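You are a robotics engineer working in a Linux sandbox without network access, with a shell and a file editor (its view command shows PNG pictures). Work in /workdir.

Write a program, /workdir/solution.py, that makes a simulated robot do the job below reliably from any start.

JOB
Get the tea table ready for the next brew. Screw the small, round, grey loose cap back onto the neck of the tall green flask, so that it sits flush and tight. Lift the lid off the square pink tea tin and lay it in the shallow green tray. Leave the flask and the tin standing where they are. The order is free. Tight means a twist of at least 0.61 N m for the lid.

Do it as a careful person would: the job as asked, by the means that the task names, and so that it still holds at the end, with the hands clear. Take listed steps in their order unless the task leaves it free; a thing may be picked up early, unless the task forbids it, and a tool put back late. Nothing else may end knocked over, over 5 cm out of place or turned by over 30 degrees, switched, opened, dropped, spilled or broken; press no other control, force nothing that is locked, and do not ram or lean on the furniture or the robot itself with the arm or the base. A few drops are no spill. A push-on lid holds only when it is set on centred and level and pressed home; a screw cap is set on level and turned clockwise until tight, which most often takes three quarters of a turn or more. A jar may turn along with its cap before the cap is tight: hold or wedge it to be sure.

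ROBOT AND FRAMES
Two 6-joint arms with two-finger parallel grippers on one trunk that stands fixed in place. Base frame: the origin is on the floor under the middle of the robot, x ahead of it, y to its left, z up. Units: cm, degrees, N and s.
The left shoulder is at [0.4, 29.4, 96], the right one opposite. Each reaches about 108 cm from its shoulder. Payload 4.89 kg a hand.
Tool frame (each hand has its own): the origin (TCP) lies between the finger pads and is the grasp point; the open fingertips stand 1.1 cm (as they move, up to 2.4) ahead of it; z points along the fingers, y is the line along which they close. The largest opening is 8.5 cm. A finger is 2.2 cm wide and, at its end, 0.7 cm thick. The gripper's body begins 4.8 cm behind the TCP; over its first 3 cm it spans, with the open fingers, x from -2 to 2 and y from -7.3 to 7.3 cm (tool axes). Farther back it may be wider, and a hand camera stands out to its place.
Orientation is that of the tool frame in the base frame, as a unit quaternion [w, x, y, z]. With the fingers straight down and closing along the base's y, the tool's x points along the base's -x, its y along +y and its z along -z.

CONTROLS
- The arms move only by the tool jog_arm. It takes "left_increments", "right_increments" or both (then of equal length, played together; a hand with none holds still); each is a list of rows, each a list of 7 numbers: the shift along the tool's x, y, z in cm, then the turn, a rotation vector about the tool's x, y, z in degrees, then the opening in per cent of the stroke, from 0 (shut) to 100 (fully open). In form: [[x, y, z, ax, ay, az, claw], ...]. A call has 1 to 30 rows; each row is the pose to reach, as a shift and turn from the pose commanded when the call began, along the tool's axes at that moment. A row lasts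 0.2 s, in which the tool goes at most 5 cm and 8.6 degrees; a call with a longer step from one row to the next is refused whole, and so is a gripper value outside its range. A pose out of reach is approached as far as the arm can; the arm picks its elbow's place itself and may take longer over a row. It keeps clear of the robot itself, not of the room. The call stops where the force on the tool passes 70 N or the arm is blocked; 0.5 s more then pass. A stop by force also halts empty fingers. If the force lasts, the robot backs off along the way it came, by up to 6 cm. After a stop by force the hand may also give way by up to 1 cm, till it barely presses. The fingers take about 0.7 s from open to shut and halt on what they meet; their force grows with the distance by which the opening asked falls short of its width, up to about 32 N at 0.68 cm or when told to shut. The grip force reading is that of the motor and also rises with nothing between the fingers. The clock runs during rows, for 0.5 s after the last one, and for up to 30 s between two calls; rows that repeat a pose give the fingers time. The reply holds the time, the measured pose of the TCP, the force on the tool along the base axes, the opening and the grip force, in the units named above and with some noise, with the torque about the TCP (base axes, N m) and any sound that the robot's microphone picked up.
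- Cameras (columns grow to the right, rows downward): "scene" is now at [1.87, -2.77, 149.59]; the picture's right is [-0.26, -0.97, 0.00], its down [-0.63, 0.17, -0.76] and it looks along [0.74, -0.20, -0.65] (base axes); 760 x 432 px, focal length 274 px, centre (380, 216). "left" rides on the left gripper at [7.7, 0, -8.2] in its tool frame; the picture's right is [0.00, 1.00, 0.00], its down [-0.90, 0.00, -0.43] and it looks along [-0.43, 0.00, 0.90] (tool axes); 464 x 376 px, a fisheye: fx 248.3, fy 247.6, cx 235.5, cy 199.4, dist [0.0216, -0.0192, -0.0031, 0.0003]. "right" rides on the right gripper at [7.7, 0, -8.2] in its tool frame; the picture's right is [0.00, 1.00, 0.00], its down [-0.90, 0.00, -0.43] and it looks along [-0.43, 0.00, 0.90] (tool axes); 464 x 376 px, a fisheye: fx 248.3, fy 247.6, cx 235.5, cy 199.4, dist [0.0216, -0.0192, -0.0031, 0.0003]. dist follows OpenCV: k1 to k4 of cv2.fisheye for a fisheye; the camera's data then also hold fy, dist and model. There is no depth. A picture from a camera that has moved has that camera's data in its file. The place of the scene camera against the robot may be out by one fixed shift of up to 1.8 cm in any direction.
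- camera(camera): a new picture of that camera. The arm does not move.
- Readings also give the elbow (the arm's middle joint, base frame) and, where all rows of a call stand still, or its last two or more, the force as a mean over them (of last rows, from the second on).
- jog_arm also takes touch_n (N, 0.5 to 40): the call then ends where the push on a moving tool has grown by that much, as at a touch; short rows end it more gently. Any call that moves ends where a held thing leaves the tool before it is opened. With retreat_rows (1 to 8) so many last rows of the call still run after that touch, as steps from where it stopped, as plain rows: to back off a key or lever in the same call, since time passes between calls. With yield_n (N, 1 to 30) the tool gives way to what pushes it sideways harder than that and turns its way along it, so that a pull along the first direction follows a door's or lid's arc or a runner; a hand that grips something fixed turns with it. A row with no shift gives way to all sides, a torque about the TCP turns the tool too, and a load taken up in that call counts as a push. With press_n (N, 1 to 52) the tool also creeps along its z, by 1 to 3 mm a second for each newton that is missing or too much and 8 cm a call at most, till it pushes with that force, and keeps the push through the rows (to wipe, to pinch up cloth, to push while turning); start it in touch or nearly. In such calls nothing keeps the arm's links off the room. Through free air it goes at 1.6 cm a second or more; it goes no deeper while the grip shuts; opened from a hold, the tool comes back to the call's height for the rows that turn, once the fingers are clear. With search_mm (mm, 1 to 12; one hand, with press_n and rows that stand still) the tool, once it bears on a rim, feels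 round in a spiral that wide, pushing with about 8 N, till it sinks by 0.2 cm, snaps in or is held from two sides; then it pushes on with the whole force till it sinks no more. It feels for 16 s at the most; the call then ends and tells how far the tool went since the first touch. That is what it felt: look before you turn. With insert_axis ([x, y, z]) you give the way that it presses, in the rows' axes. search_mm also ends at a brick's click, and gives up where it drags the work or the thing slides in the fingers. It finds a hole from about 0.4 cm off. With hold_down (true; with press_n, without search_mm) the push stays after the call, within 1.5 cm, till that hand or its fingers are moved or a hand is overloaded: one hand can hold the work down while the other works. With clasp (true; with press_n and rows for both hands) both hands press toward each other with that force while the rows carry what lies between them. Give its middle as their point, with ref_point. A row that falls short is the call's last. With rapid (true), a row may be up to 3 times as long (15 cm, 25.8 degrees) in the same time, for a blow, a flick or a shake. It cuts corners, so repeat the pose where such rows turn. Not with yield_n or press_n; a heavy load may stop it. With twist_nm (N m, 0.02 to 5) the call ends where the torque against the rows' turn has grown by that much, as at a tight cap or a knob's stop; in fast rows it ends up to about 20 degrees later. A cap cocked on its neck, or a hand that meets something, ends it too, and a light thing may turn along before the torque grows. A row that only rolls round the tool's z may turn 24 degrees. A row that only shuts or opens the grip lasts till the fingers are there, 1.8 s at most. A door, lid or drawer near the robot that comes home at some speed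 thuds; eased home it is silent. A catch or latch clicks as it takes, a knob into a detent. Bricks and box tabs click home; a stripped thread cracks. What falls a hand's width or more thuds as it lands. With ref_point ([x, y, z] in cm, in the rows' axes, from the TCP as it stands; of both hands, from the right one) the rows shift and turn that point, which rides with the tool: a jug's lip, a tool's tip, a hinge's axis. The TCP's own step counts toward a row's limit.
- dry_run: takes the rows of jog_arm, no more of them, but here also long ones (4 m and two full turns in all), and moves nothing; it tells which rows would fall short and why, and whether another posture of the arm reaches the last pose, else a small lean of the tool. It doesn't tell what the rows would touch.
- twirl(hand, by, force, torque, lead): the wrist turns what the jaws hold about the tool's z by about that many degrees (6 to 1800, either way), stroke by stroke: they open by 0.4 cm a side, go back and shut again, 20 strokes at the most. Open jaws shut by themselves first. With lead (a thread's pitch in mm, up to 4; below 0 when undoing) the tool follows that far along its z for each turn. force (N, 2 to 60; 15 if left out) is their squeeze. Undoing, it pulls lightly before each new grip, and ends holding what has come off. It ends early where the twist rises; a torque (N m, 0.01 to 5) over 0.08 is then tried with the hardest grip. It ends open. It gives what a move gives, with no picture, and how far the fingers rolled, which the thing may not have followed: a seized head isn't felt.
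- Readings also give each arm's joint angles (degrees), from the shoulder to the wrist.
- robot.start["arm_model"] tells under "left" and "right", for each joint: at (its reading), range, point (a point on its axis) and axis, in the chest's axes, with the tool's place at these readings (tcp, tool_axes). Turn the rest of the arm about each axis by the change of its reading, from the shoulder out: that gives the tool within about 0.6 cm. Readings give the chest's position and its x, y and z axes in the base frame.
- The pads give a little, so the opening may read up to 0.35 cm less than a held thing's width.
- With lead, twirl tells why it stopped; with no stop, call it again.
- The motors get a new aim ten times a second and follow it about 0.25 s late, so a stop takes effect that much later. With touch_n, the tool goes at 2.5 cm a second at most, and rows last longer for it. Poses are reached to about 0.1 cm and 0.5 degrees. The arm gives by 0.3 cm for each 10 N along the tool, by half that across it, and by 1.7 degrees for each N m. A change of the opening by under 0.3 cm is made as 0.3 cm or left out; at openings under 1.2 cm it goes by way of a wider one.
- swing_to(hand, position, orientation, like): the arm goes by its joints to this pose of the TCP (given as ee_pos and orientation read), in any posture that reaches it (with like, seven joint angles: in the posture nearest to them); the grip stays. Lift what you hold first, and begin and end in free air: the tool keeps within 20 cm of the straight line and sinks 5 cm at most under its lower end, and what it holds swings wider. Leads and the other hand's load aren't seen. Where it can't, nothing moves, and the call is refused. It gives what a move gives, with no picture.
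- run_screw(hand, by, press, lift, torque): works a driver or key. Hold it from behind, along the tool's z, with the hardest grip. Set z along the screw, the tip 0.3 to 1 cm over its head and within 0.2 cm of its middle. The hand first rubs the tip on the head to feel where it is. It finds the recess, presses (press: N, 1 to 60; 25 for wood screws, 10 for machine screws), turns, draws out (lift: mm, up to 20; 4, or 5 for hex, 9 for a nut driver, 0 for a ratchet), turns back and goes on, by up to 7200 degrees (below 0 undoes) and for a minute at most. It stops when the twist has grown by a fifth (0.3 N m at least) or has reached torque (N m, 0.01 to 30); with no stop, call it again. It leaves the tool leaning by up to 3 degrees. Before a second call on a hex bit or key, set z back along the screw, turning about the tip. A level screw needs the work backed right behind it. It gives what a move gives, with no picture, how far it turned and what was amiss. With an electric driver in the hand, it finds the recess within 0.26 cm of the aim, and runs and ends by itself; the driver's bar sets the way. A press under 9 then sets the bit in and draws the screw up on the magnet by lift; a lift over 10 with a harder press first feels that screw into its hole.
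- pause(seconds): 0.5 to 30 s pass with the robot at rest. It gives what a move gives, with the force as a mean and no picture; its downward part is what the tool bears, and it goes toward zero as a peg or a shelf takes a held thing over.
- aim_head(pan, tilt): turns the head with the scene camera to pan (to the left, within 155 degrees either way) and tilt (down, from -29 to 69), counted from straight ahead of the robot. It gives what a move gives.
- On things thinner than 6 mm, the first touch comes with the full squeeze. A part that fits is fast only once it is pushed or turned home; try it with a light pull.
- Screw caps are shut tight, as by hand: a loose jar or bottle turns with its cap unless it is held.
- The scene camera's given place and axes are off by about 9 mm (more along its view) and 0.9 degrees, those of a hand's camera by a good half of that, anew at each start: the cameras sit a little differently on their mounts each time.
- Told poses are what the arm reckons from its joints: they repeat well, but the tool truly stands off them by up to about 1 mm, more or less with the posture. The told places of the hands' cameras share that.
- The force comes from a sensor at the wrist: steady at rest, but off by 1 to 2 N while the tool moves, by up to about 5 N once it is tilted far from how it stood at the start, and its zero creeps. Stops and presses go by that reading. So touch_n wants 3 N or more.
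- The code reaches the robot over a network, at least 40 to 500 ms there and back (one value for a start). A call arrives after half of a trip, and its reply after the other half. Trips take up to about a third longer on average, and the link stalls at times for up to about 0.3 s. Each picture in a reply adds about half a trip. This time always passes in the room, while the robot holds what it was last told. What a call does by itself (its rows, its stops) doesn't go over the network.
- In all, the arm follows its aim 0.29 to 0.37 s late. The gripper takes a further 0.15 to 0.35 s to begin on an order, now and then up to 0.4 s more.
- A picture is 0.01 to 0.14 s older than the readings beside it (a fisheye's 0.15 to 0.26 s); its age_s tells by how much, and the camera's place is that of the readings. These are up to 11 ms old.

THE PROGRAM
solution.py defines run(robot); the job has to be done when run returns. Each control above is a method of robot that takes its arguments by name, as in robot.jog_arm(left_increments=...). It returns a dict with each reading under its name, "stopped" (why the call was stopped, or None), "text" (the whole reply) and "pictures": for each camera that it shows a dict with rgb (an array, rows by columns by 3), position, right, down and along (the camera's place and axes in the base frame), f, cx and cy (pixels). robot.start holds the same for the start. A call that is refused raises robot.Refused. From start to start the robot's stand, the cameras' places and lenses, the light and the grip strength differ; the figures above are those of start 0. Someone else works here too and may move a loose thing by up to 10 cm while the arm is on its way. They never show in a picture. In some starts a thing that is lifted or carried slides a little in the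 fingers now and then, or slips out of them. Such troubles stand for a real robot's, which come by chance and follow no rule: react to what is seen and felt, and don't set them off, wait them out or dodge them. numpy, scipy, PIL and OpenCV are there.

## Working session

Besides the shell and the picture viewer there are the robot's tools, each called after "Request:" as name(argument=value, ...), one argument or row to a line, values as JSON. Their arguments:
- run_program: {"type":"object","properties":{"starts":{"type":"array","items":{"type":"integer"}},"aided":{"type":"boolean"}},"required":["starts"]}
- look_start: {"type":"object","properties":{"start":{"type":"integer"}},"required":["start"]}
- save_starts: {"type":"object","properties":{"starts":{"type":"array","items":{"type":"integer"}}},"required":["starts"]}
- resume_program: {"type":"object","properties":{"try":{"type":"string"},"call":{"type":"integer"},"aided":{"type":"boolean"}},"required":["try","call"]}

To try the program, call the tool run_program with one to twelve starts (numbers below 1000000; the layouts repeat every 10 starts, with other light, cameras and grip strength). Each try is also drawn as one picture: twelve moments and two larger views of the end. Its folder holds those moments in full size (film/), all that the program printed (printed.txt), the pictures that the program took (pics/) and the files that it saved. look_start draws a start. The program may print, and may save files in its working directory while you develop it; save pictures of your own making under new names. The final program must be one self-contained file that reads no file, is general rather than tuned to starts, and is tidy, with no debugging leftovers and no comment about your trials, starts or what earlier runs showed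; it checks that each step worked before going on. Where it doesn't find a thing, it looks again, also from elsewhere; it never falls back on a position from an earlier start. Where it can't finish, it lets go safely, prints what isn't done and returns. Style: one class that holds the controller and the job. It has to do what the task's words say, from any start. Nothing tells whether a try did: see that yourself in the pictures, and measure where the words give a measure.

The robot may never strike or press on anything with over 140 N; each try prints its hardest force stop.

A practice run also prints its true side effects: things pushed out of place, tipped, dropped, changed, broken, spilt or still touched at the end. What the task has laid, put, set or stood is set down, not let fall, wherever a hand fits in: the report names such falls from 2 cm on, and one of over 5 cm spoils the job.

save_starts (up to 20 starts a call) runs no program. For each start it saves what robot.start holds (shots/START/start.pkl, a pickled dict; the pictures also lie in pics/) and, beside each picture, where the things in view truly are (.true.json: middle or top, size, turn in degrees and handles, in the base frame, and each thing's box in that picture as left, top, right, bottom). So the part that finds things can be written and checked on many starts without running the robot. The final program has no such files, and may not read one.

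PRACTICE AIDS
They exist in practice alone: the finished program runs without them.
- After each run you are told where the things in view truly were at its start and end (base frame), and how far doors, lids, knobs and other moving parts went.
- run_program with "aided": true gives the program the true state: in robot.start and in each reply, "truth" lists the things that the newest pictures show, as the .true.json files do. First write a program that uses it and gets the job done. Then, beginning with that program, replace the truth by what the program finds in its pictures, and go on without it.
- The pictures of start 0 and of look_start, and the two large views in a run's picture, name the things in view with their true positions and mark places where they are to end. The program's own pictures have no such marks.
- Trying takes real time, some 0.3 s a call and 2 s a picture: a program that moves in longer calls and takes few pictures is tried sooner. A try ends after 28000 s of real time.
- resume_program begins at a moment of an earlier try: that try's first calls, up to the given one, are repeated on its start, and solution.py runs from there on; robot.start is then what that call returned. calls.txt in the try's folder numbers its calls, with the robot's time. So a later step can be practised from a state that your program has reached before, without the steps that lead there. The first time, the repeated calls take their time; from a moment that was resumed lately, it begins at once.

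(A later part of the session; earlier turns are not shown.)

Request:
run_program(
  starts=[0,1,2,3,4,5,6,7,8,10],
  aided=true,
)

```text
start 0: the program ran to its end; ended at 219 s after 128 calls; force stops 0; side effects: none; picture: runs/023_start0/film.png
truly, at the start (base frame, cm): tea flask middle [75.0, -15.0, 92.9], turned 0.0 degrees; tea tin middle [77.0, 5.0, 85.6], turned 0.0 degrees
truly, at the end (base frame, cm): tea flask middle [85.1, -14.9, 92.9], turned 0.0 degrees; tea tin middle [79.7, 3.6, 85.6], turned -8.0 degrees; lid middle [84.7, -14.7, 106.0], turned 3.0 degrees; kit tray middle [73.0, 22.0, 81.5], turned 0.0 degrees; lid middle [79.7, 3.6, 90.7], turned -8.0 degrees
truly, parts that move: kettle lid turns from 0 (shut) to 82 (open) degrees: -0 at the start, -0 to -0 on the way, -0 at the end; kettle switch turns from 0 (shut) to 14 (open) degrees: 0 at the start, 0 to 0 on the way, 0 at the end; first aid drawer slides from 0 (shut) to 312 (open) mm: 0 at the start, 0 to 0 on the way, 0 at the end
flask moved by [10.  0.]
Trouble: the grip missed the cap
Trouble: the flask has been moved
Trouble: the flask has been moved
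Trouble: the flask has been moved
Trouble: the flask has been moved
Trouble: the flask has been moved
Not done: screwing the cap on tight

start 1: the program ran to its end; ended at 345 s after 192 calls; force stops 0; side effects: none; picture: runs/023_start1/film.png
truly, at the start (base frame, cm): tea flask middle [70.0, -10.0, 92.9], turned 0.0 degrees; tea tin middle [72.0, 10.0, 85.6], turned 0.0 degrees; lid middle [72.0, 10.0, 90.7], turned 0.0 degrees; kit tray middle [68.0, 27.0, 81.5], turned 0.0 degrees
truly, at the end (base frame, cm): tea flask middle [60.1, -10.2, 92.9], turned 0.0 degrees; tea tin middle [72.0, 10.0, 85.6], turned 0.0 degrees; lid middle [60.1, -10.2, 105.3], turned 100.0 degrees; lid middle [72.0, 10.0, 90.7], turned 0.0 degrees; kit tray middle [68.0, 27.0, 81.5], turned 0.0 degrees
truly, parts that move: kettle lid turns from 0 (shut) to 82 (open) degrees: -0 at the start, -0 to -0 on the way, -0 at the end; first aid drawer slides from 0 (shut) to 312 (open) mm: 0 at the start, 0 to 0 on the way, 0 at the end; kettle switch turns from 0 (shut) to 14 (open) degrees: 0 at the start, 0 to 0 on the way, 0 at the end
flask moved by [-10.   0.]
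Trouble: the flask is not in sight
Trouble: the flask is not in sight
Trouble: the flask is not in sight
The lid lies in the tray and the cap is tight.

start 2: the program crashed; ended at 36 s after 25 calls; force stops 0; side effects: none; picture: runs/023_start2/film.png
truly, at the start (base frame, cm): tea flask middle [75.0, -10.0, 92.9], turned 0.0 degrees; tea tin middle [77.0, 10.0, 85.6], turned 0.0 degrees
truly, at the end (base frame, cm): tea flask middle [83.6, -7.0, 92.9], turned 0.0 degrees; tea tin middle [77.0, 10.0, 85.6], turned 0.0 degrees; lid middle [77.0, 10.0, 90.7], turned 0.0 degrees; mug middle [100.0, 2.0, 84.7], turned 20.0 degrees; lid middle [80.0, -25.0, 80.9], turned 0.0 degrees; mug middle [103.0, 15.0, 84.7], turned -20.0 degrees; first aid drawer middle [72.0, -9.5, 66.8], slid to 0.0 (shut 0.0, open 31.2); kit tray middle [73.0, 27.0, 81.5], turned 0.0 degrees
truly, parts that move: first aid drawer slides from 0 (shut) to 312 (open) mm: 0 at the start, 0 to 0 on the way, 0 at the end
flask moved by [9.4 3.4]
a pose is out of reach
Traceback (most recent call last):
  File "solution.py", line 780, in run
    (globals().get('experiment') or TeaTable.work)(job)
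    ~~~~~~~~~~~~~~~~~~~~~~~~~~~~~~~~~~~~~~~~~~~~~~^^^^^
  File "solution.py", line 795, in experiment
    s.go('right',s.pose('right')[0]-[0,0,1.5],stride=.3,touch_n=3); s.release('right'); s.park('right')
                                                                                        ~~~~~~^^^^^^^^^
  File "solution.py", line 162, in park
    self.withdraw(hand)
    ~~~~~~~~~~~~~^^^^^^
  File "solution.py", line 158, in withdraw
    self.lift(hand, 3)
    ~~~~~~~~~^^^^^^^^^
  File "solution.py", line 106, in lift
    return self.go(hand, self.pose(hand)[0] + [0, 0, by], **options)
           ~~~~~~~^^^^^^^^^^^^^^^^^^^^^^^^^^^^^^^^^^^^^^^^^^^^^^^^^^
  File "solution.py", line 103, in go
    return self.move({hand: (position, self.pose(hand)[1] if axes is None else axes)}, **options)
           ~~~~~~~~~^^^^^^^^^^^^^^^^^^^^^^^^^^^^^^^^^^^^^^^^^^^^^^^^^^^^^^^^^^^^^^^^^^^^^^^^^^^^^
  File "solution.py", line 100, in move
    return self.jog({hand: np.outer(shares, way) for hand, way in ways.items()}, **options)
           ~~~~~~~~^^^^^^^^^^^^^^^^^^^^^^^^^^^^^^^^^^^^^^^^^^^^^^^^^^^^^^^^^^^^^^^^^^^^^^^^
  File "solution.py", line 88, in jog
    raise RuntimeError('a pose is out of reach')
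RuntimeError: a pose is out of reach

start 3: the program ran to its end; ended at 433 s after 247 calls; force stops 2, the hardest at 96 N; side effects: none; picture: runs/023_start3/film.png
truly, at the start (base frame, cm): tea flask middle [75.0, -15.0, 92.9], turned 0.0 degrees; tea tin middle [77.0, 5.0, 85.6], turned 0.0 degrees
truly, at the end (base frame, cm): tea flask middle [82.5, -21.8, 92.9], turned -3.0 degrees; tea tin middle [78.3, 4.7, 85.6], turned 13.0 degrees; kit tray middle [73.0, 22.0, 81.5], turned 0.0 degrees; lid middle [78.3, 4.7, 90.7], turned 13.0 degrees; lid middle [79.7, -29.8, 80.9], turned 3.0 degrees
truly, parts that move: kettle lid turns from 0 (shut) to 82 (open) degrees: -0 at the start, -0 to -0 on the way, -0 at the end; kettle switch turns from 0 (shut) to 14 (open) degrees: 0 at the start, 0 to 0 on the way, 0 at the end; first aid drawer slides from 0 (shut) to 312 (open) mm: 0 at the start, 0 to 0 on the way, 0 at the end
flask moved by [ 7.1 -7.1]
Trouble: the flask is not in sight
Trouble: stopped in row 6 (left hand): the held thing left the tool; the commanded pose is now the measured one
Trouble: stopped in row 7 (right hand): the force on the tool passed its limit at 96 N (the readings are from after the stop) (hand on the other arm); the commanded pose is now the measured one
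Trouble: the cap is not on the flask
Trouble: the cap is not in sight
Trouble: stopped in row 6 (left hand): the held thing left the tool; the commanded pose is now the measured one
Trouble: stopped in row 7 (right hand): the force on the tool passed its limit at 93 N (the readings are from after the stop) (hand on the other arm); the commanded pose is now the measured one
Trouble: the cap is not on the flask
Not done: screwing the cap on tight

start 4: the program ran to its end; ended at 259 s after 154 calls; force stops 0; side effects: none; picture: runs/023_start4/film.png
truly, at the start (base frame, cm): tea flask middle [70.0, -10.0, 92.9], turned 0.0 degrees; tea tin middle [72.0, 10.0, 85.6], turned 0.0 degrees
truly, at the end (base frame, cm): tea flask middle [69.9, -14.6, 92.9], turned 0.0 degrees; tea tin middle [72.0, 10.0, 85.6], turned 0.0 degrees; lid middle [72.0, 10.0, 90.7], turned 0.0 degrees; kit tray middle [68.0, 27.0, 81.5], turned 0.0 degrees; lid middle [75.0, -25.0, 80.9], turned 0.0 degrees
truly, parts that move: kettle lid turns from 0 (shut) to 82 (open) degrees: -0 at the start, -0 to -0 on the way, -0 at the end; first aid drawer slides from 0 (shut) to 312 (open) mm: 0 at the start, 0 to 0 on the way, 0 at the end; kettle switch turns from 0 (shut) to 14 (open) degrees: 0 at the start, 0 to 0 on the way, 0 at the end
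flask moved by [  0. -10.]
Trouble: the flask is not in sight
Trouble: the flask is not in sight
Trouble: the flask is not in sight
Trouble: the flask is not in sight
Trouble: the flask is not in sight
Trouble: the flask is not in sight
Not done: screwing the cap on tight

start 5: the program ran to its end; ended at 541 s after 362 calls; force stops 1, the hardest at 70 N; side effects: none; picture: runs/023_start5/film.png
truly, at the start (base frame, cm): tea flask middle [75.0, -10.0, 92.9], turned 0.0 degrees; tea tin middle [77.0, 10.0, 85.6], turned 0.0 degrees; lid middle [77.0, 10.0, 90.7], turned 0.0 degrees
truly, at the end (base frame, cm): tea flask middle [76.8, -0.4, 92.9], turned -2.0 degrees; tea tin middle [77.0, 9.8, 85.6], turned 0.0 degrees; lid middle [77.0, 9.8, 90.7], turned 0.0 degrees; kit tray middle [73.0, 27.0, 81.5], turned 0.0 degrees; lid middle [80.0, -25.0, 80.9], turned 0.0 degrees
truly, parts that move: first aid drawer slides from 0 (shut) to 312 (open) mm: 0 at the start, 0 to 0 on the way, 0 at the end; kettle lid turns from 0 (shut) to 82 (open) degrees: -0 at the start, -0 to -0 on the way, -0 at the end; kettle switch turns from 0 (shut) to 14 (open) degrees: 0 at the start, 0 to 0 on the way, 0 at the end
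flask moved by [1.7 9.8]
Trouble: the fingers do not get round the lid
Trouble: the flask is not in sight
Trouble: the fingers do not get round the lid
Trouble: the flask is not in sight
Trouble: the fingers do not get round the lid
Trouble: the flask is not in sight
Trouble: stopped in row 6 (left hand): the force on the tool passed its limit at 70 N (the readings are from after the stop); the commanded pose is now the measured one
Trouble: the flask is not in sight
Trouble: the fingers do not get round the lid
Trouble: the flask is not in sight
Trouble: the fingers do not get round the lid
Trouble: the flask is not in sight
Not done: laying the lid in the tray and screwing the cap on tight

start 6: the program ran to its end; ended at 376 s after 248 calls; force stops 0; side effects: none; picture: runs/023_start6/film.png
truly, at the start (base frame, cm): tea flask middle [75.0, -15.0, 92.9], turned 0.0 degrees; tea tin middle [77.0, 5.0, 85.6], turned 0.0 degrees
truly, at the end (base frame, cm): tea flask middle [78.6, -24.4, 92.9], turned 0.0 degrees; tea tin middle [77.0, 5.0, 85.6], turned 0.0 degrees; lid middle [77.0, 5.0, 90.7], turned 0.0 degrees; kit tray middle [73.0, 22.0, 81.5], turned 0.0 degrees; lid middle [80.5, -31.9, 80.9], turned -2.0 degrees
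truly, parts that move: kettle lid turns from 0 (shut) to 82 (open) degrees: -0 at the start, -0 to -0 on the way, -0 at the end; kettle switch turns from 0 (shut) to 14 (open) degrees: 0 at the start, 0 to 0 on the way, 0 at the end; first aid drawer slides from 0 (shut) to 312 (open) mm: 0 at the start, 0 to 0 on the way, 0 at the end
flask moved by [ 3.4 -9.4]
Trouble: the cap is not in sight
Trouble: the cap is not in sight
Trouble: the cap is not to be found
Trouble: the cap is not in sight
Trouble: the cap is not in sight
Trouble: the cap is not in sight
Not done: screwing the cap on tight

start 7: the program ran to its end; ended at 195 s after 111 calls; force stops 0; side effects: none; picture: runs/023_start7/film.png
truly, at the start (base frame, cm): tea flask middle [70.0, -10.0, 92.9], turned 0.0 degrees; tea tin middle [72.0, 10.0, 85.6], turned 0.0 degrees; lid middle [75.0, -25.0, 80.9], turned 0.0 degrees
truly, at the end (base frame, cm): tea flask middle [63.1, -17.0, 92.9], turned 1.0 degrees; tea tin middle [72.0, 10.0, 85.6], turned 0.0 degrees; lid middle [63.1, -17.0, 105.3], turned 101.0 degrees; lid middle [72.0, 10.0, 90.7], turned 0.0 degrees; kit tray middle [68.0, 27.0, 81.5], turned 0.0 degrees
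truly, parts that move: kettle lid turns from 0 (shut) to 82 (open) degrees: -0 at the start, -0 to -0 on the way, -0 at the end; first aid drawer slides from 0 (shut) to 312 (open) mm: 0 at the start, 0 to 0 on the way, 0 at the end
flask moved by [-7.1 -7.1]
The lid lies in the tray and the cap is tight.

start 8: the program crashed; ended at 34 s after 25 calls; force stops 0; side effects: none; picture: runs/023_start8/film.png
truly, at the start (base frame, cm): tea flask middle [75.0, -10.0, 92.9], turned 0.0 degrees; tea tin middle [77.0, 10.0, 85.6], turned 0.0 degrees; lid middle [77.0, 10.0, 90.7], turned 0.0 degrees
truly, at the end (base frame, cm): tea flask middle [81.8, -3.2, 92.9], turned 0.0 degrees; tea tin middle [77.0, 10.0, 85.6], turned 0.0 degrees; lid middle [77.0, 10.0, 90.7], turned 0.0 degrees; mug middle [100.0, 2.0, 84.7], turned 20.0 degrees; lid middle [80.0, -25.0, 80.9], turned 0.0 degrees; mug middle [103.0, 15.0, 84.7], turned -20.0 degrees; kit tray middle [73.0, 27.0, 81.5], turned 0.0 degrees; first aid drawer middle [72.0, -9.5, 66.8], slid to 0.0 (shut 0.0, open 31.2); mug middle [101.0, 28.0, 84.7], turned -60.0 degrees
truly, parts that move: first aid drawer slides from 0 (shut) to 312 (open) mm: 0 at the start, 0 to 0 on the way, 0 at the end
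flask moved by [7.1 7.1]
a pose is out of reach
Traceback (most recent call last):
  File "solution.py", line 780, in run
    (globals().get('experiment') or TeaTable.work)(job)
    ~~~~~~~~~~~~~~~~~~~~~~~~~~~~~~~~~~~~~~~~~~~~~~^^^^^
  File "solution.py", line 795, in experiment
    s.go('right',s.pose('right')[0]-[0,0,1.5],stride=.3,touch_n=3); s.release('right'); s.park('right')
                                                                                        ~~~~~~^^^^^^^^^
  File "solution.py", line 162, in park
    self.withdraw(hand)
    ~~~~~~~~~~~~~^^^^^^
  File "solution.py", line 158, in withdraw
    self.lift(hand, 3)
    ~~~~~~~~~^^^^^^^^^
  File "solution.py", line 106, in lift
    return self.go(hand, self.pose(hand)[0] + [0, 0, by], **options)
           ~~~~~~~^^^^^^^^^^^^^^^^^^^^^^^^^^^^^^^^^^^^^^^^^^^^^^^^^^
  File "solution.py", line 103, in go
    return self.move({hand: (position, self.pose(hand)[1] if axes is None else axes)}, **options)
           ~~~~~~~~~^^^^^^^^^^^^^^^^^^^^^^^^^^^^^^^^^^^^^^^^^^^^^^^^^^^^^^^^^^^^^^^^^^^^^^^^^^^^^
  File "solution.py", line 100, in move
    return self.jog({hand: np.outer(shares, way) for hand, way in ways.items()}, **options)
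           ~~~~~~~~^^^^^^^^^^^^^^^^^^^^^^^^^^^^^^^^^^^^^^^^^^^^^^^^^^^^^^^^^^^^^^^^^^^^^^^^
  File "solution.py", line 88, in jog
    raise RuntimeError('a pose is out of reach')
RuntimeError: a pose is out of reach

start 10: the program ran to its end; ended at 181 s after 113 calls; force stops 0; side effects: none; picture: runs/023_start10/film.png
truly, at the start (base frame, cm): tea flask middle [75.0, -15.0, 92.9], turned 0.0 degrees; tea tin middle [77.0, 5.0, 85.6], turned 0.0 degrees
truly, at the end (base frame, cm): tea flask middle [68.0, -7.9, 92.9], turned 1.0 degrees; tea tin middle [77.0, 5.0, 85.6], turned 0.0 degrees; lid middle [68.0, -7.9, 105.3], turned 100.0 degrees; lid middle [77.0, 5.0, 90.7], turned 0.0 degrees; kit tray middle [73.0, 22.0, 81.5], turned 0.0 degrees
truly, parts that move: kettle lid turns from 0 (shut) to 82 (open) degrees: -0 at the start, -0 to -0 on the way, -0 at the end; kettle switch turns from 0 (shut) to 14 (open) degrees: 0 at the start, 0 to 0 on the way, 0 at the end; first aid drawer slides from 0 (shut) to 312 (open) mm: 0 at the start, 0 to 0 on the way, 0 at the end
flask moved by [-7.1  7.1]
The lid lies in the tray and the cap is tight.
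```

```bash
cd /workdir; ls; ls dev dev/src; cat -n dev/src/main.py | sed -n 1,400p
```

```text
dev
m.png
m_a.png
m_b.png
m_c.png
pics
runs
shots
solution.py
start0
summ.py
z1.png
z2.png
dev:
base.py
build.py
cal.pkl
cam.py
col.py
e1.py
e10.py
e2.py
e3.py
e4.py
e5.py
e6.py
e7.py
e8.py
e9.py
kin.py
lids.pkl
mont.py
showlog.py
src
summary.py
t2.py
t3.py
t4.py
t5.py
t6.py
t7.py
t8.py
t_cal.py
t_fit.py
vis.py
x1.py
x2.py
x3.py
x4.py
x5.py
x6.py
x7.py

dev/src:
main.py
main_v16.py
shim.py
vision.py
     1	"""Lays the lid of the tea tin in the tray and screws the cap onto the flask."""
     2	import itertools
     3	
     4	import cv2
     5	import numpy as np
     6	from scipy.optimize import least_squares
     7	from scipy.spatial.transform import Rotation
     8	
     9	
    10	class TeaTable:
    11	    """The controller of both arms and their cameras, and the job itself.
    12	
    13	    Units are cm, degrees, N and N m. A tool pose is (position, axes). The place of a thing is
    14	    [x, y, height of its foot over the table, yaw, tilt about x, tilt about y].
    15	    """
    16	
    17	    SIDE = {'left': 1, 'right': -1}
    18	    # Poses of the left hand for a look over the whole table: x, y, z, heading, pitch. The right one mirrors them.
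    19	    SURVEY = [(55, 22, 120, 0, 90), (66, 24, 116, -60, 90), (66, 24, 116, 70, 90), (66, 24, 117, 0, 110),
    20	              (52, 22, 118, 0, 65)]
    21	    SURVEY_SHIFTS = [(0, 0), (-2, 12), (4, -5), (-8, 6)]
    22	    # Balls that cover an open hand: x, y, z in the tool frame, and radius.
    23	    BALLS = np.array([(x, side * y, z, radius) for side in (1, -1) for x, y, z, radius in [
    24	        (0.7, 4.6, 0, 0.45), (-0.7, 4.6, 0, 0.45), (0, 5, -3, 1.6), (0, 5.3, -6.3, 2.5), (8.2, 0.5, -9.8, 3),
    25	        (-1.3, 0, -11, 4.5), (0, 0, -17, 4.5), (0, 0, -24, 6.5)]])
    26	    # Convex parts, each a list of cross-sections: height, half length, half width, corner radius.
    27	    SHAPES = {
    28	        'flask': [[(0, 5, 5, 5), (19.4, 5, 5, 5), (20.4, 4.65, 4.65, 4.65), (24, 2.55, 2.55, 2.55)],
    29	                  [(24, 2.55, 2.55, 2.55), (25.8, 2.55, 2.55, 2.55)]],
    30	        'cap': [[(1.8, 2.87, 2.87, 2.87)]],
    31	        'tin': [[(0, 3.65, 3.65, 1.1), (9.8, 3.65, 3.65, 1.1)], [(9.8, 3.8, 3.8, 1.3), (11.5, 3.8, 3.8, 1.3)]],
    32	        'lid': [[(0, 3.8, 3.8, 1.3), (1.7, 3.8, 3.8, 1.3)]],
    33	        'tray': [[(0, 8.6, 5.6, 0.3), (3, 8.85, 5.85, 0.3)]],
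    34	    }
    35	    SYMMETRY = {'tin': 90, 'lid': 90, 'tray': 180}
    36	    LEAST_SCORE = {'flask': 0.2, 'cap': 0.65, 'tin': 0.35, 'lid': 0.45, 'tray': 0.4}
    37	    LEAST_SHARE = {'flask': 0.35, 'cap': 0.75, 'tin': 0.7, 'lid': 0.6, 'tray': 0.45}
    38	    LID_ON_TIN = np.array([0, 0, 9.8, 0, 0, 0])
    39	    LID_FEET = (0.2, 2, 10.5)   # a loose lid lies flat, on the rim of the tray or on the tin
    40	    WOOD = (0.22, -0.31)        # log(red / green) and log(blue / green) of the table top
    41	    TRAVEL = 33.0               # height over the table at which a hand clears everything
    42	    RIM = 25.8                  # height of the flask's mouth
    43	    TIGHT = 0.9                 # twist aimed at
    44	    TIGHT_ENOUGH = 0.72         # twist accepted where the grip can give no more
    45	    ATTEMPTS = 6
    46	
    47	    def __init__(self, robot):
    48	        self.robot = robot
    49	        self.state = robot.start
    50	        self.base = {hand: np.array(robot.start['arm_model'][hand]['point'][0][:2]) for hand in self.SIDE}
    51	        self.claw = {hand: 100.0 for hand in self.SIDE}
    52	        self.entered = {hand: [] for hand in self.SIDE}
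    53	        self.carried = {hand: [] for hand in self.SIDE}
    54	        self.mount = {hand: np.zeros(6) for hand in self.SIDE}
    55	        self.shifts = itertools.cycle(self.SURVEY_SHIFTS)
    56	        self.table = None
    57	        self.places = {}
    58	        self.free_force = 0.0
    59	        self.lid_loose = False
    60	        self.cap_fetched = False
    61	
    62	    # ---------------------------------------------------------------- arms
    63	
    64	    @staticmethod
    65	    def frame(heading=0.0, pitch=90.0):
    66	        """Tool axes for fingers that point along the heading, by pitch below the level."""
    67	        turn = Rotation.from_euler('ZY', [heading, pitch - 90], degrees=True)
    68	        return (turn * Rotation.from_quat([0, 1, 0, 0])).as_matrix()
    69	
    70	    def pose(self, hand):
    71	        w, x, y, z = self.state[hand + '_orientation']
    72	        return np.array(self.state[hand + '_ee_pos'], float), Rotation.from_quat([x, y, z, w]).as_matrix()
    73	
    74	    def height(self, hand):
    75	        return self.pose(hand)[0][2] - self.table
    76	
    77	    def over(self, place, height):
    78	        return np.array([place[0], place[1], self.table + height])
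    79	
    80	    def jog(self, steps, **options):
    81	        """Plays rows of shifts and turns. Tells whether a touch that was asked for has ended them."""
    82	        rows = {hand + '_increments': [[*map(float, step), self.claw[hand]] for step in steps[hand]] for hand in steps}
    83	        self.state = self.robot.jog_arm(**rows, **options)
    84	        stopped = self.state['stopped']
    85	        if stopped and 'search_mm' not in options and 'as was asked' not in stopped:
    86	            raise RuntimeError(stopped)
    87	        if 'out of reach' in self.state['text']:
    88	            raise RuntimeError('a pose is out of reach')
    89	        return bool(stopped)
    90	
    91	    def move(self, goals, stride=3.5, **options):
    92	        """Takes each hand in a straight line to its pose."""
    93	        ways = {}
    94	        for hand, (position, axes) in goals.items():
    95	            here, now = self.pose(hand)
    96	            ways[hand] = np.r_[now.T @ (position - here), Rotation.from_matrix(now.T @ axes).as_rotvec(degrees=True)]
    97	        count = max(max(np.linalg.norm(way[:3]) / stride, np.linalg.norm(way[3:]) / 7) for way in ways.values())
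    98	        count = int(np.clip(np.ceil(count), 1, 29))
    99	        shares = np.minimum(np.arange(1, count + 2) / count, 1)
   100	        return self.jog({hand: np.outer(shares, way) for hand, way in ways.items()}, **options)
   101	
   102	    def go(self, hand, position, axes=None, **options):
   103	        return self.move({hand: (position, self.pose(hand)[1] if axes is None else axes)}, **options)
   104	
   105	    def lift(self, hand, by, **options):
   106	        return self.go(hand, self.pose(hand)[0] + [0, 0, by], **options)
   107	
   108	    def grip(self, hand, opening):
   109	        self.claw[hand] = float(opening)
   110	        self.jog({hand: np.zeros((2, 6))})
   111	        return self.state[hand + '_gripper_width']
   112	
   113	    def press(self, hand, force, **options):
   114	        return self.jog({hand: np.zeros((4, 6))}, press_n=force, **options)
   115	
   116	    def in_reach(self, hand, position, axes):
   117	        """The position, drawn toward the arm's base as far as the arm needs to reach it."""
   118	        wrist = position - 24 * axes[:, 2]
   119	        out = wrist[:2] - self.base[hand]
   120	        limit = 9.5 + np.sqrt(81.7 ** 2 - (wrist[2] - self.state['chest position'][2]) ** 2)
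   121	        return position - np.r_[out, 0] * max(1 - limit / np.linalg.norm(out), 0)
   122	
   123	    def fly(self, hand, place, axes):
   124	        """Takes a hand over a place at the travel height, or as near as it reaches."""
   125	        self.go(hand, self.in_reach(hand, self.over(place, self.TRAVEL), axes), axes)
   126	
   127	    def descend(self, hand, position, axes):
   128	        """Turns a hand at the travel height, and brings it down along its fingers."""
   129	        self.fly(hand, position + axes[:, 2] / axes[2, 2] * (self.table + self.TRAVEL - position[2]), axes)
   130	        self.go(hand, position, axes)
   131	
   132	    def enter(self, hand, position, axes, **options):
   133	        """A move of an open hand that comes in from the side, noted for the way back."""
   134	        self.entered[hand].append(self.pose(hand))
   135	        return self.go(hand, position, axes, **options)
   136	
   137	    def carry(self, hand, position, axes=None, **options):
   138	        """A move of a hand with a load, noted so that the load can be put back."""
   139	        self.carried[hand].append(self.pose(hand))
   140	        touched = self.go(hand, position, axes, **options)
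   141	        if self.state[hand + '_gripper_width'] < 4:
   142	            raise RuntimeError(f'the {hand} hand has lost its load')
   143	        return touched
   144	
   145	    def release(self, hand):
   146	        self.carried[hand].clear()
   147	        if self.claw[hand] < 100:
   148	            self.grip(hand, 100)
   149	
   150	    def withdraw(self, hand):
   151	        """Puts back what a hand still carries, opens it and takes it up to the travel height the way it came."""
   152	        while self.carried[hand] and self.grip(hand, 0) > 4:
   153	            self.go(hand, *self.carried[hand].pop(), touch_n=6)
   154	        self.release(hand)
   155	        while self.entered[hand]:
   156	            self.go(hand, *self.entered[hand].pop())
   157	        if self.height(hand) < self.TRAVEL - 1:
   158	            self.lift(hand, 3)
   159	            self.fly(hand, *self.pose(hand))
   160	
   161	    def park(self, hand):
   162	        self.withdraw(hand)
   163	        self.fly(hand, (52, 24 * self.SIDE[hand]), self.frame())
   164	
   165	    def clear(self, hand, position, axes):
   166	        """Whether an open hand and its wrist stay off the table, the flask, the tin and the walls of the tray."""
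   167	        wrist = position - 24 * axes[:, 2]
   168	        back = np.r_[self.base[hand] - wrist[:2], 0]
   169	        balls = np.vstack([position + self.BALLS[:, :3] @ axes.T, wrist + 10 * back / np.linalg.norm(back)])
   170	        gaps = [balls[:, 2] - self.table]
   171	        for name in self.places.keys() & {'flask', 'tin', 'tray'}:
   172	            local = (balls - self.over(self.places[name], 0)) @ self.attitude(self.places[name])
   173	            for part in self.SHAPES[name]:
   174	                top, *plan = np.max(part, axis=0)
   175	                aside = self.outside(local, *plan)
   176	                aside = np.abs(aside + 0.35) - 0.35 if name == 'tray' else aside
   177	                gaps.append(np.hypot(np.maximum(aside, 0), np.maximum(local[:, 2] - top, 0)))
   178	        return np.all(np.array(gaps) > np.r_[self.BALLS[:, 3], 7])
   179	
   180	    def grip_pose(self, place, turn, pitch, shift):
   181	        """The pose of a hand at the cap or the lid, turned and pitched against its axes and shifted from its middle."""
   182	        attitude = self.attitude(place)
   183	        offset = [0, 0, 0.9] + shift * self.frame(turn)[:, 0]
   184	        return self.over(place, place[2]) + attitude @ offset, attitude @ self.frame(turn, pitch)
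   185	
   186	    def choose_grip(self, hand, place, period, shifts=(0,)):
   187	        """The plainest turn, pitch and shift of a grip that has room all the way in."""
   188	        turns = [turn for turn in sorted(range(-180, 181, period), key=abs) if abs(place[3] + turn) <= 150]
   189	        for pitch, shift, turn in itertools.product((90, 76, 104, 64, 52), shifts, turns):
   190	            position, axes = self.grip_pose(place, turn, pitch, shift)
   191	            if axes[2, 2] < -0.75 and all(self.clear(hand, position - k * axes[:, 2], axes) for k in range(0, 25, 3)):
   192	                return turn, pitch, shift
   193	        raise RuntimeError(f'the {hand} hand has no room for its grip')
   194	
   195	    # ---------------------------------------------------------------- pictures
   196	
   197	    def look(self, hand):
   198	        """A picture of a hand's camera, with its colours told against those of the table."""
   199	        view = dict(self.robot.camera(camera=hand)['pictures'][hand], hand=hand)
   200	        rgb = cv2.GaussianBlur(view['rgb'].astype(np.float32), (0, 0), 0.7)
   201	        logs = np.log(rgb + 4)
   202	        tint = logs[..., [0, 2]] - logs[..., [1]]
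   203	        wood = np.array(self.WOOD)
   204	        for tolerance in (0.15, 0.08):
   205	            like = (np.linalg.norm(tint - wood, axis=2) < tolerance) & (rgb[..., 1] > 50) & (tint[..., 0] > 0.14)
   206	            if like.sum() > 500:
   207	                wood = np.median(tint[like], axis=0)
   208	        view['red'], view['blue'] = (tint - wood).astype(np.float32).transpose(2, 0, 1).copy()
   209	        view['light'] = np.log(rgb.mean(axis=2) + 4)
   210	        view['dark'] = rgb.max(axis=2) < 55
   211	        return view
   212	
   213	    def eye(self, view, mount=None):
   214	        """The place and axes of the camera, corrected by the error of its mount."""
   215	        mount = self.mount[view['hand']] if mount is None else mount
   216	        axes = np.array([view['right'], view['down'], view['along']]).T
   217	        return view['position'] + axes @ mount[:3], axes @ Rotation.from_rotvec(mount[3:], degrees=True).as_matrix()
   218	
   219	    def sample(self, view, image, points, unseen=np.nan):
   220	        """The values of a fisheye image at an array of points in the room."""
   221	        eye, axes = self.eye(view)
   222	        x, y, z = np.moveaxis((points - eye) @ axes, -1, 0)
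   223	        radius = np.hypot(x, y) + 1e-9
   224	        angle = np.arctan2(radius, z)
   225	        scale = np.where(angle < 1.0, angle * np.polyval([*view['dist'][::-1], 1], angle ** 2) / radius, 1e3)
   226	        columns = (view['cx'] + view['f'] * x * scale).astype(np.float32)
   227	        rows = (view['cy'] + view['fy'] * y * scale).astype(np.float32)
   228	        return cv2.remap(image, columns, rows, cv2.INTER_LINEAR, borderValue=unseen)
   229	
   230	    @staticmethod
   231	    def grid(centre, half, step, z):
   232	        ticks = np.arange(-half, half + step / 2, step)
   233	        x, y = np.meshgrid(centre[0] + ticks, centre[1] + ticks, indexing='ij')
   234	        return np.dstack([x, y, np.full_like(x, z)])
   235	
   236	    # ---------------------------------------------------------------- calibration on the grain of the table
   237	
   238	    def grain(self, view, points):
   239	        """The fine pattern of the wood at a grid of points, and where wood is seen."""
   240	        wood = (np.abs(view['red']) < 0.13) & (np.abs(view['blue'] + 0.08) < 0.17) & ~view['dark']
   241	        mask = self.sample(view, wood.astype(np.float32), points, 0) > 0.99
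   242	        weight = mask.astype(np.float32)
   243	        light = self.sample(view, view['light'], points, 0) * weight
   244	        fine, broad = (cv2.GaussianBlur(light, (0, 0), s) / (cv2.GaussianBlur(weight, (0, 0), s) + 1e-4) for s in (1, 4))
   245	        return (fine - broad) * weight, mask
   246	
   247	    def table_height(self, views, centre):
   248	        """The height at which the views agree best on the grain."""
   249	        def agreement(z):
   250	            total = 0
   251	            maps = [self.grain(view, self.grid(centre, 40, 0.6, z)) for view in views]
   252	            for (a, seen_a), (b, seen_b) in itertools.combinations(maps, 2):
   253	                a, b = (np.clip(m[seen_a & seen_b], -0.03, 0.03) for m in (a, b))
   254	                total += a @ b / (np.sqrt((a @ a) * (b @ b)) + 0.05)
   255	            return total
   256	        return max(np.arange(60.0, 100.0), key=agreement)
   257	
   258	    @staticmethod
   259	    def match(first, second, reach, half=9):
   260	        """Cells of one grain map, and where the same patches lie in another."""
   261	        margin = half + reach
   262	        both = cv2.erode((first[1] & second[1]).astype(np.uint8), np.ones((2 * half + 3,) * 2), borderValue=0)
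   263	        both[:margin] = both[-margin:] = both[:, :margin] = both[:, -margin:] = 0
   264	        corners = cv2.goodFeaturesToTrack(first[0], 70, 0.002, 10, mask=both, blockSize=11)
   265	        found = []
   266	        for c, r in [] if corners is None else corners[:, 0].astype(int):
   267	            fit = cv2.matchTemplate(second[0][r - margin:r + margin + 1, c - margin:c + margin + 1],
   268	                                    first[0][r - half:r + half + 1, c - half:c + half + 1], cv2.TM_CCOEFF_NORMED)
   269	            a, b = np.unravel_index(fit.argmax(), fit.shape)
   270	            if fit[a, b] < 0.7 or min(a, b) == 0 or max(a, b) == 2 * reach:
   271	                continue
   272	            near = fit[a - 1:a + 2, b - 1:b + 2].astype(float)
   273	            slope = np.array([near[2, 1] - near[0, 1], near[1, 2] - near[1, 0]]) / 2
   274	            cross = (near[2, 2] + near[0, 0] - near[0, 2] - near[2, 0]) / 4
   275	            bend = np.array([[near[:, 1] @ [1, -2, 1], cross], [cross, near[1] @ [1, -2, 1]]])
   276	            if np.linalg.eigvalsh(-bend)[0] > 0.02:
   277	                found.append([(r, c), np.array([r + a, c + b]) - reach - np.linalg.solve(bend, slope)])
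   278	        return np.reshape(found, (-1, 2, 2))
   279	
   280	    def calibrate(self, views, centre, table):
   281	        """Finds the error of a camera's mount that makes its views meet on the table. Gives the table's height."""
   282	        hand, step = views[0]['hand'], 0.2
   283	        unknown = np.r_[self.mount[hand], table]
   284	        for reach in (10, 3):
   285	            points = self.grid(centre, 42, step, unknown[6])
   286	            maps = [self.grain(view, points) for view in views]
   287	            pairs = []
   288	            for pair in itertools.combinations(range(len(views)), 2):
   289	                spots = points[0, 0] + step * self.match(maps[pair[0]], maps[pair[1]], reach) @ np.eye(2, 3)
   290	                eyes = [self.eye(views[k]) for k in pair]
   291	                pairs.append([(k, (spots[:, n] - eyes[n][0]) @ eyes[n][1]) for n, k in enumerate(pair)])
   292	
   293	            def gaps(values):
   294	                eyes = [self.eye(view, values[:6]) for view in views]
   295	
   296	                def hits(k, rays):
   297	                    rays = rays @ eyes[k][1].T
   298	                    return eyes[k][0][:2] + rays[:, :2] * (values[6] - eyes[k][0][2]) / rays[:, 2:]
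   299	                return np.concatenate([values[:6] * 0.1] + [(hits(*a) - hits(*b)).ravel() for a, b in pairs])
   300	
   301	            for scale in (0.4, 0.1):
   302	                unknown = least_squares(gaps, unknown, loss='cauchy', f_scale=scale).x
   303	            self.mount[hand] = unknown[:6]
   304	        if np.sum(np.abs(gaps(unknown)) < 0.15) < 150:
   305	            self.mount[hand] = np.zeros(6)
   306	            raise RuntimeError('the views do not agree on the table')
   307	        return unknown[6]
   308	
   309	    # ---------------------------------------------------------------- finding things
   310	
   311	    @staticmethod
   312	    def likeness(name, view):
   313	        """How much each pixel has the colour of a thing, from 0 to 1."""
   314	        red, blue = view['red'], view['blue']
   315	        if name == 'flask':
   316	            like = np.minimum((-red - 0.33) / 0.15, (blue + 0.2) / 0.1)
   317	        elif name == 'tray':
   318	            like = np.minimum((-red - 0.28) / 0.15, (-blue - 0.05) / 0.12)
   319	        elif name == 'cap':
   320	            like = np.minimum((blue - red - 0.07) / 0.12, (0.26 - np.abs(red + blue)) / 0.1) * ~view['dark']
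   321	        else:
   322	            like = (red + blue - 0.1) / 0.17
   323	        return np.clip(like, 0, 1).astype(np.float32)
   324	
   325	    @staticmethod
   326	    def contrast(name, view):
   327	        """An image that falls evenly from about 1 to 0 across the outline of a thing."""
   328	        red, blue = view['red'], view['blue']
   329	        if name in ('flask', 'tray'):
   330	            return np.clip(-red / 0.55, -0.3, 1.2)
   331	        if name == 'cap':
   332	            return np.clip(np.min([(blue - red) / 0.35, (red + 0.6) / 0.25, (view['light'] - 3.9) / 0.6], axis=0), -0.3, 1.3)
   333	        return np.clip(blue / 0.3, -0.3, 1.2)
   334	
   335	    @staticmethod
   336	    def outside(points, length, width, corner):
   337	        """How far points lie outside a rounded rectangle; below 0 within it."""
   338	        beyond = np.abs(points[..., :2]) - [length - corner, width - corner]
   339	        return np.linalg.norm(np.maximum(beyond, 0), axis=-1) + np.minimum(beyond.max(axis=-1), 0) - corner
   340	
   341	    def search(self, name, views, around, half, feet=(0,)):
   342	        """The place near another where the views show the colour and plan of a thing best, and its score."""
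   343	        step, pad = 0.5, 20
   344	        sections = [section for part in self.SHAPES[name] for section in part]
   345	        sections = sections if name == 'flask' else sections[-1:]
   346	        images = [self.likeness(name, view) for view in views]
   347	        found = []
   348	        for foot in feet:
   349	            maps = []
   350	            for section in sections:
   351	                points = self.grid(around, half + pad * step, step, self.table + foot + section[0])
   352	                seen = np.array([self.sample(view, image, points) for view, image in zip(views, images)])
   353	                maps.append(np.nansum(seen, axis=0) / np.maximum(np.isfinite(seen).sum(axis=0), 0.6 * len(views)))
   354	            for yaw in range(0, self.SYMMETRY.get(name, 1), 10):
   355	                local = self.grid((0, 0), 12, step, 0) @ Rotation.from_euler('z', yaw, degrees=True).as_matrix()
   356	                score = 0
   357	                for section, seen in zip(sections, maps):
   358	                    out = self.outside(local, *section[1:])
   359	                    inside, ring = out < 0, (out > 0.4) & (out < 1.9)
   360	                    score += cv2.filter2D(seen, -1, inside / inside.sum() - ring / ring.sum())[pad:-pad, pad:-pad]
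   361	                row, column = np.unravel_index(score.argmax(), score.shape)
   362	                found.append((np.r_[points[row + pad, column + pad, :2], foot, yaw, 0, 0], score.max() / len(maps)))
   363	        return max(found, key=lambda item: item[1])
   364	
   365	    @staticmethod
   366	    def attitude(place):
   367	        tilt = Rotation.from_rotvec([place[4], place[5], 0], degrees=True)
   368	        return (tilt * Rotation.from_euler('z', place[3], degrees=True)).as_matrix()
   369	
   370	    def corners(self, name, place):
   371	        """The corner points of each part of a thing at a place."""
   372	        angles = np.radians(np.arange(3.75, 360, 7.5))
   373	        ring = np.c_[np.cos(angles), np.sin(angles), 0 * angles]
   374	        parts = [np.vstack([np.sign(ring) * [a - r, b - r, 0] + ring * r + [0, 0, z] for z, a, b, r in part])
   375	                 for part in self.SHAPES[name]]
   376	        return [self.over(place, place[2]) + part @ self.attitude(place).T for part in parts]
   377	
   378	    def edges(self, name, view, place, reach):
   379	        """Seeks the outline of a thing in a view. Gives a function that tells how far, at some place, the model's
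   380	        outline misses it, and the number of spots tried. Outlines are cast onto the level of the thing's top."""
   381	        eye = self.eye(view)[0]
   382	        level = self.corners(name, place)[-1][:, 2].max()
   383	        pixel = (eye[2] - level) / view['f']
   384	
   385	        def cast(at):
   386	            return [eye[:2] + (part[:, :2] - eye[:2]) * (level - eye[2]) / (part[:, 2:] - eye[2])
   387	                    for part in self.corners(name, at)]
   388	
   389	        parts = cast(place)
   390	        every = np.vstack(parts)
   391	        starts = np.cumsum([0] + [len(part) for part in parts])
   392	        hulls = [start + cv2.convexHull(part.astype(np.float32), returnPoints=False)[:, 0]
   393	                 for start, part in zip(starts, parts)]
   394	        weights, normals = [], []
   395	        for hull in hulls:
   396	            others = [every[other].astype(np.float32) for other in hulls if other is not hull]
   397	            loop = np.r_[hull, hull[0]]
   398	            sides = np.diff(every[loop], axis=0)
   399	            run = np.r_[0, np.cumsum(np.linalg.norm(sides, axis=1))]
   400	            for distance in np.arange(0.01, run[-1], 0.25):
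```

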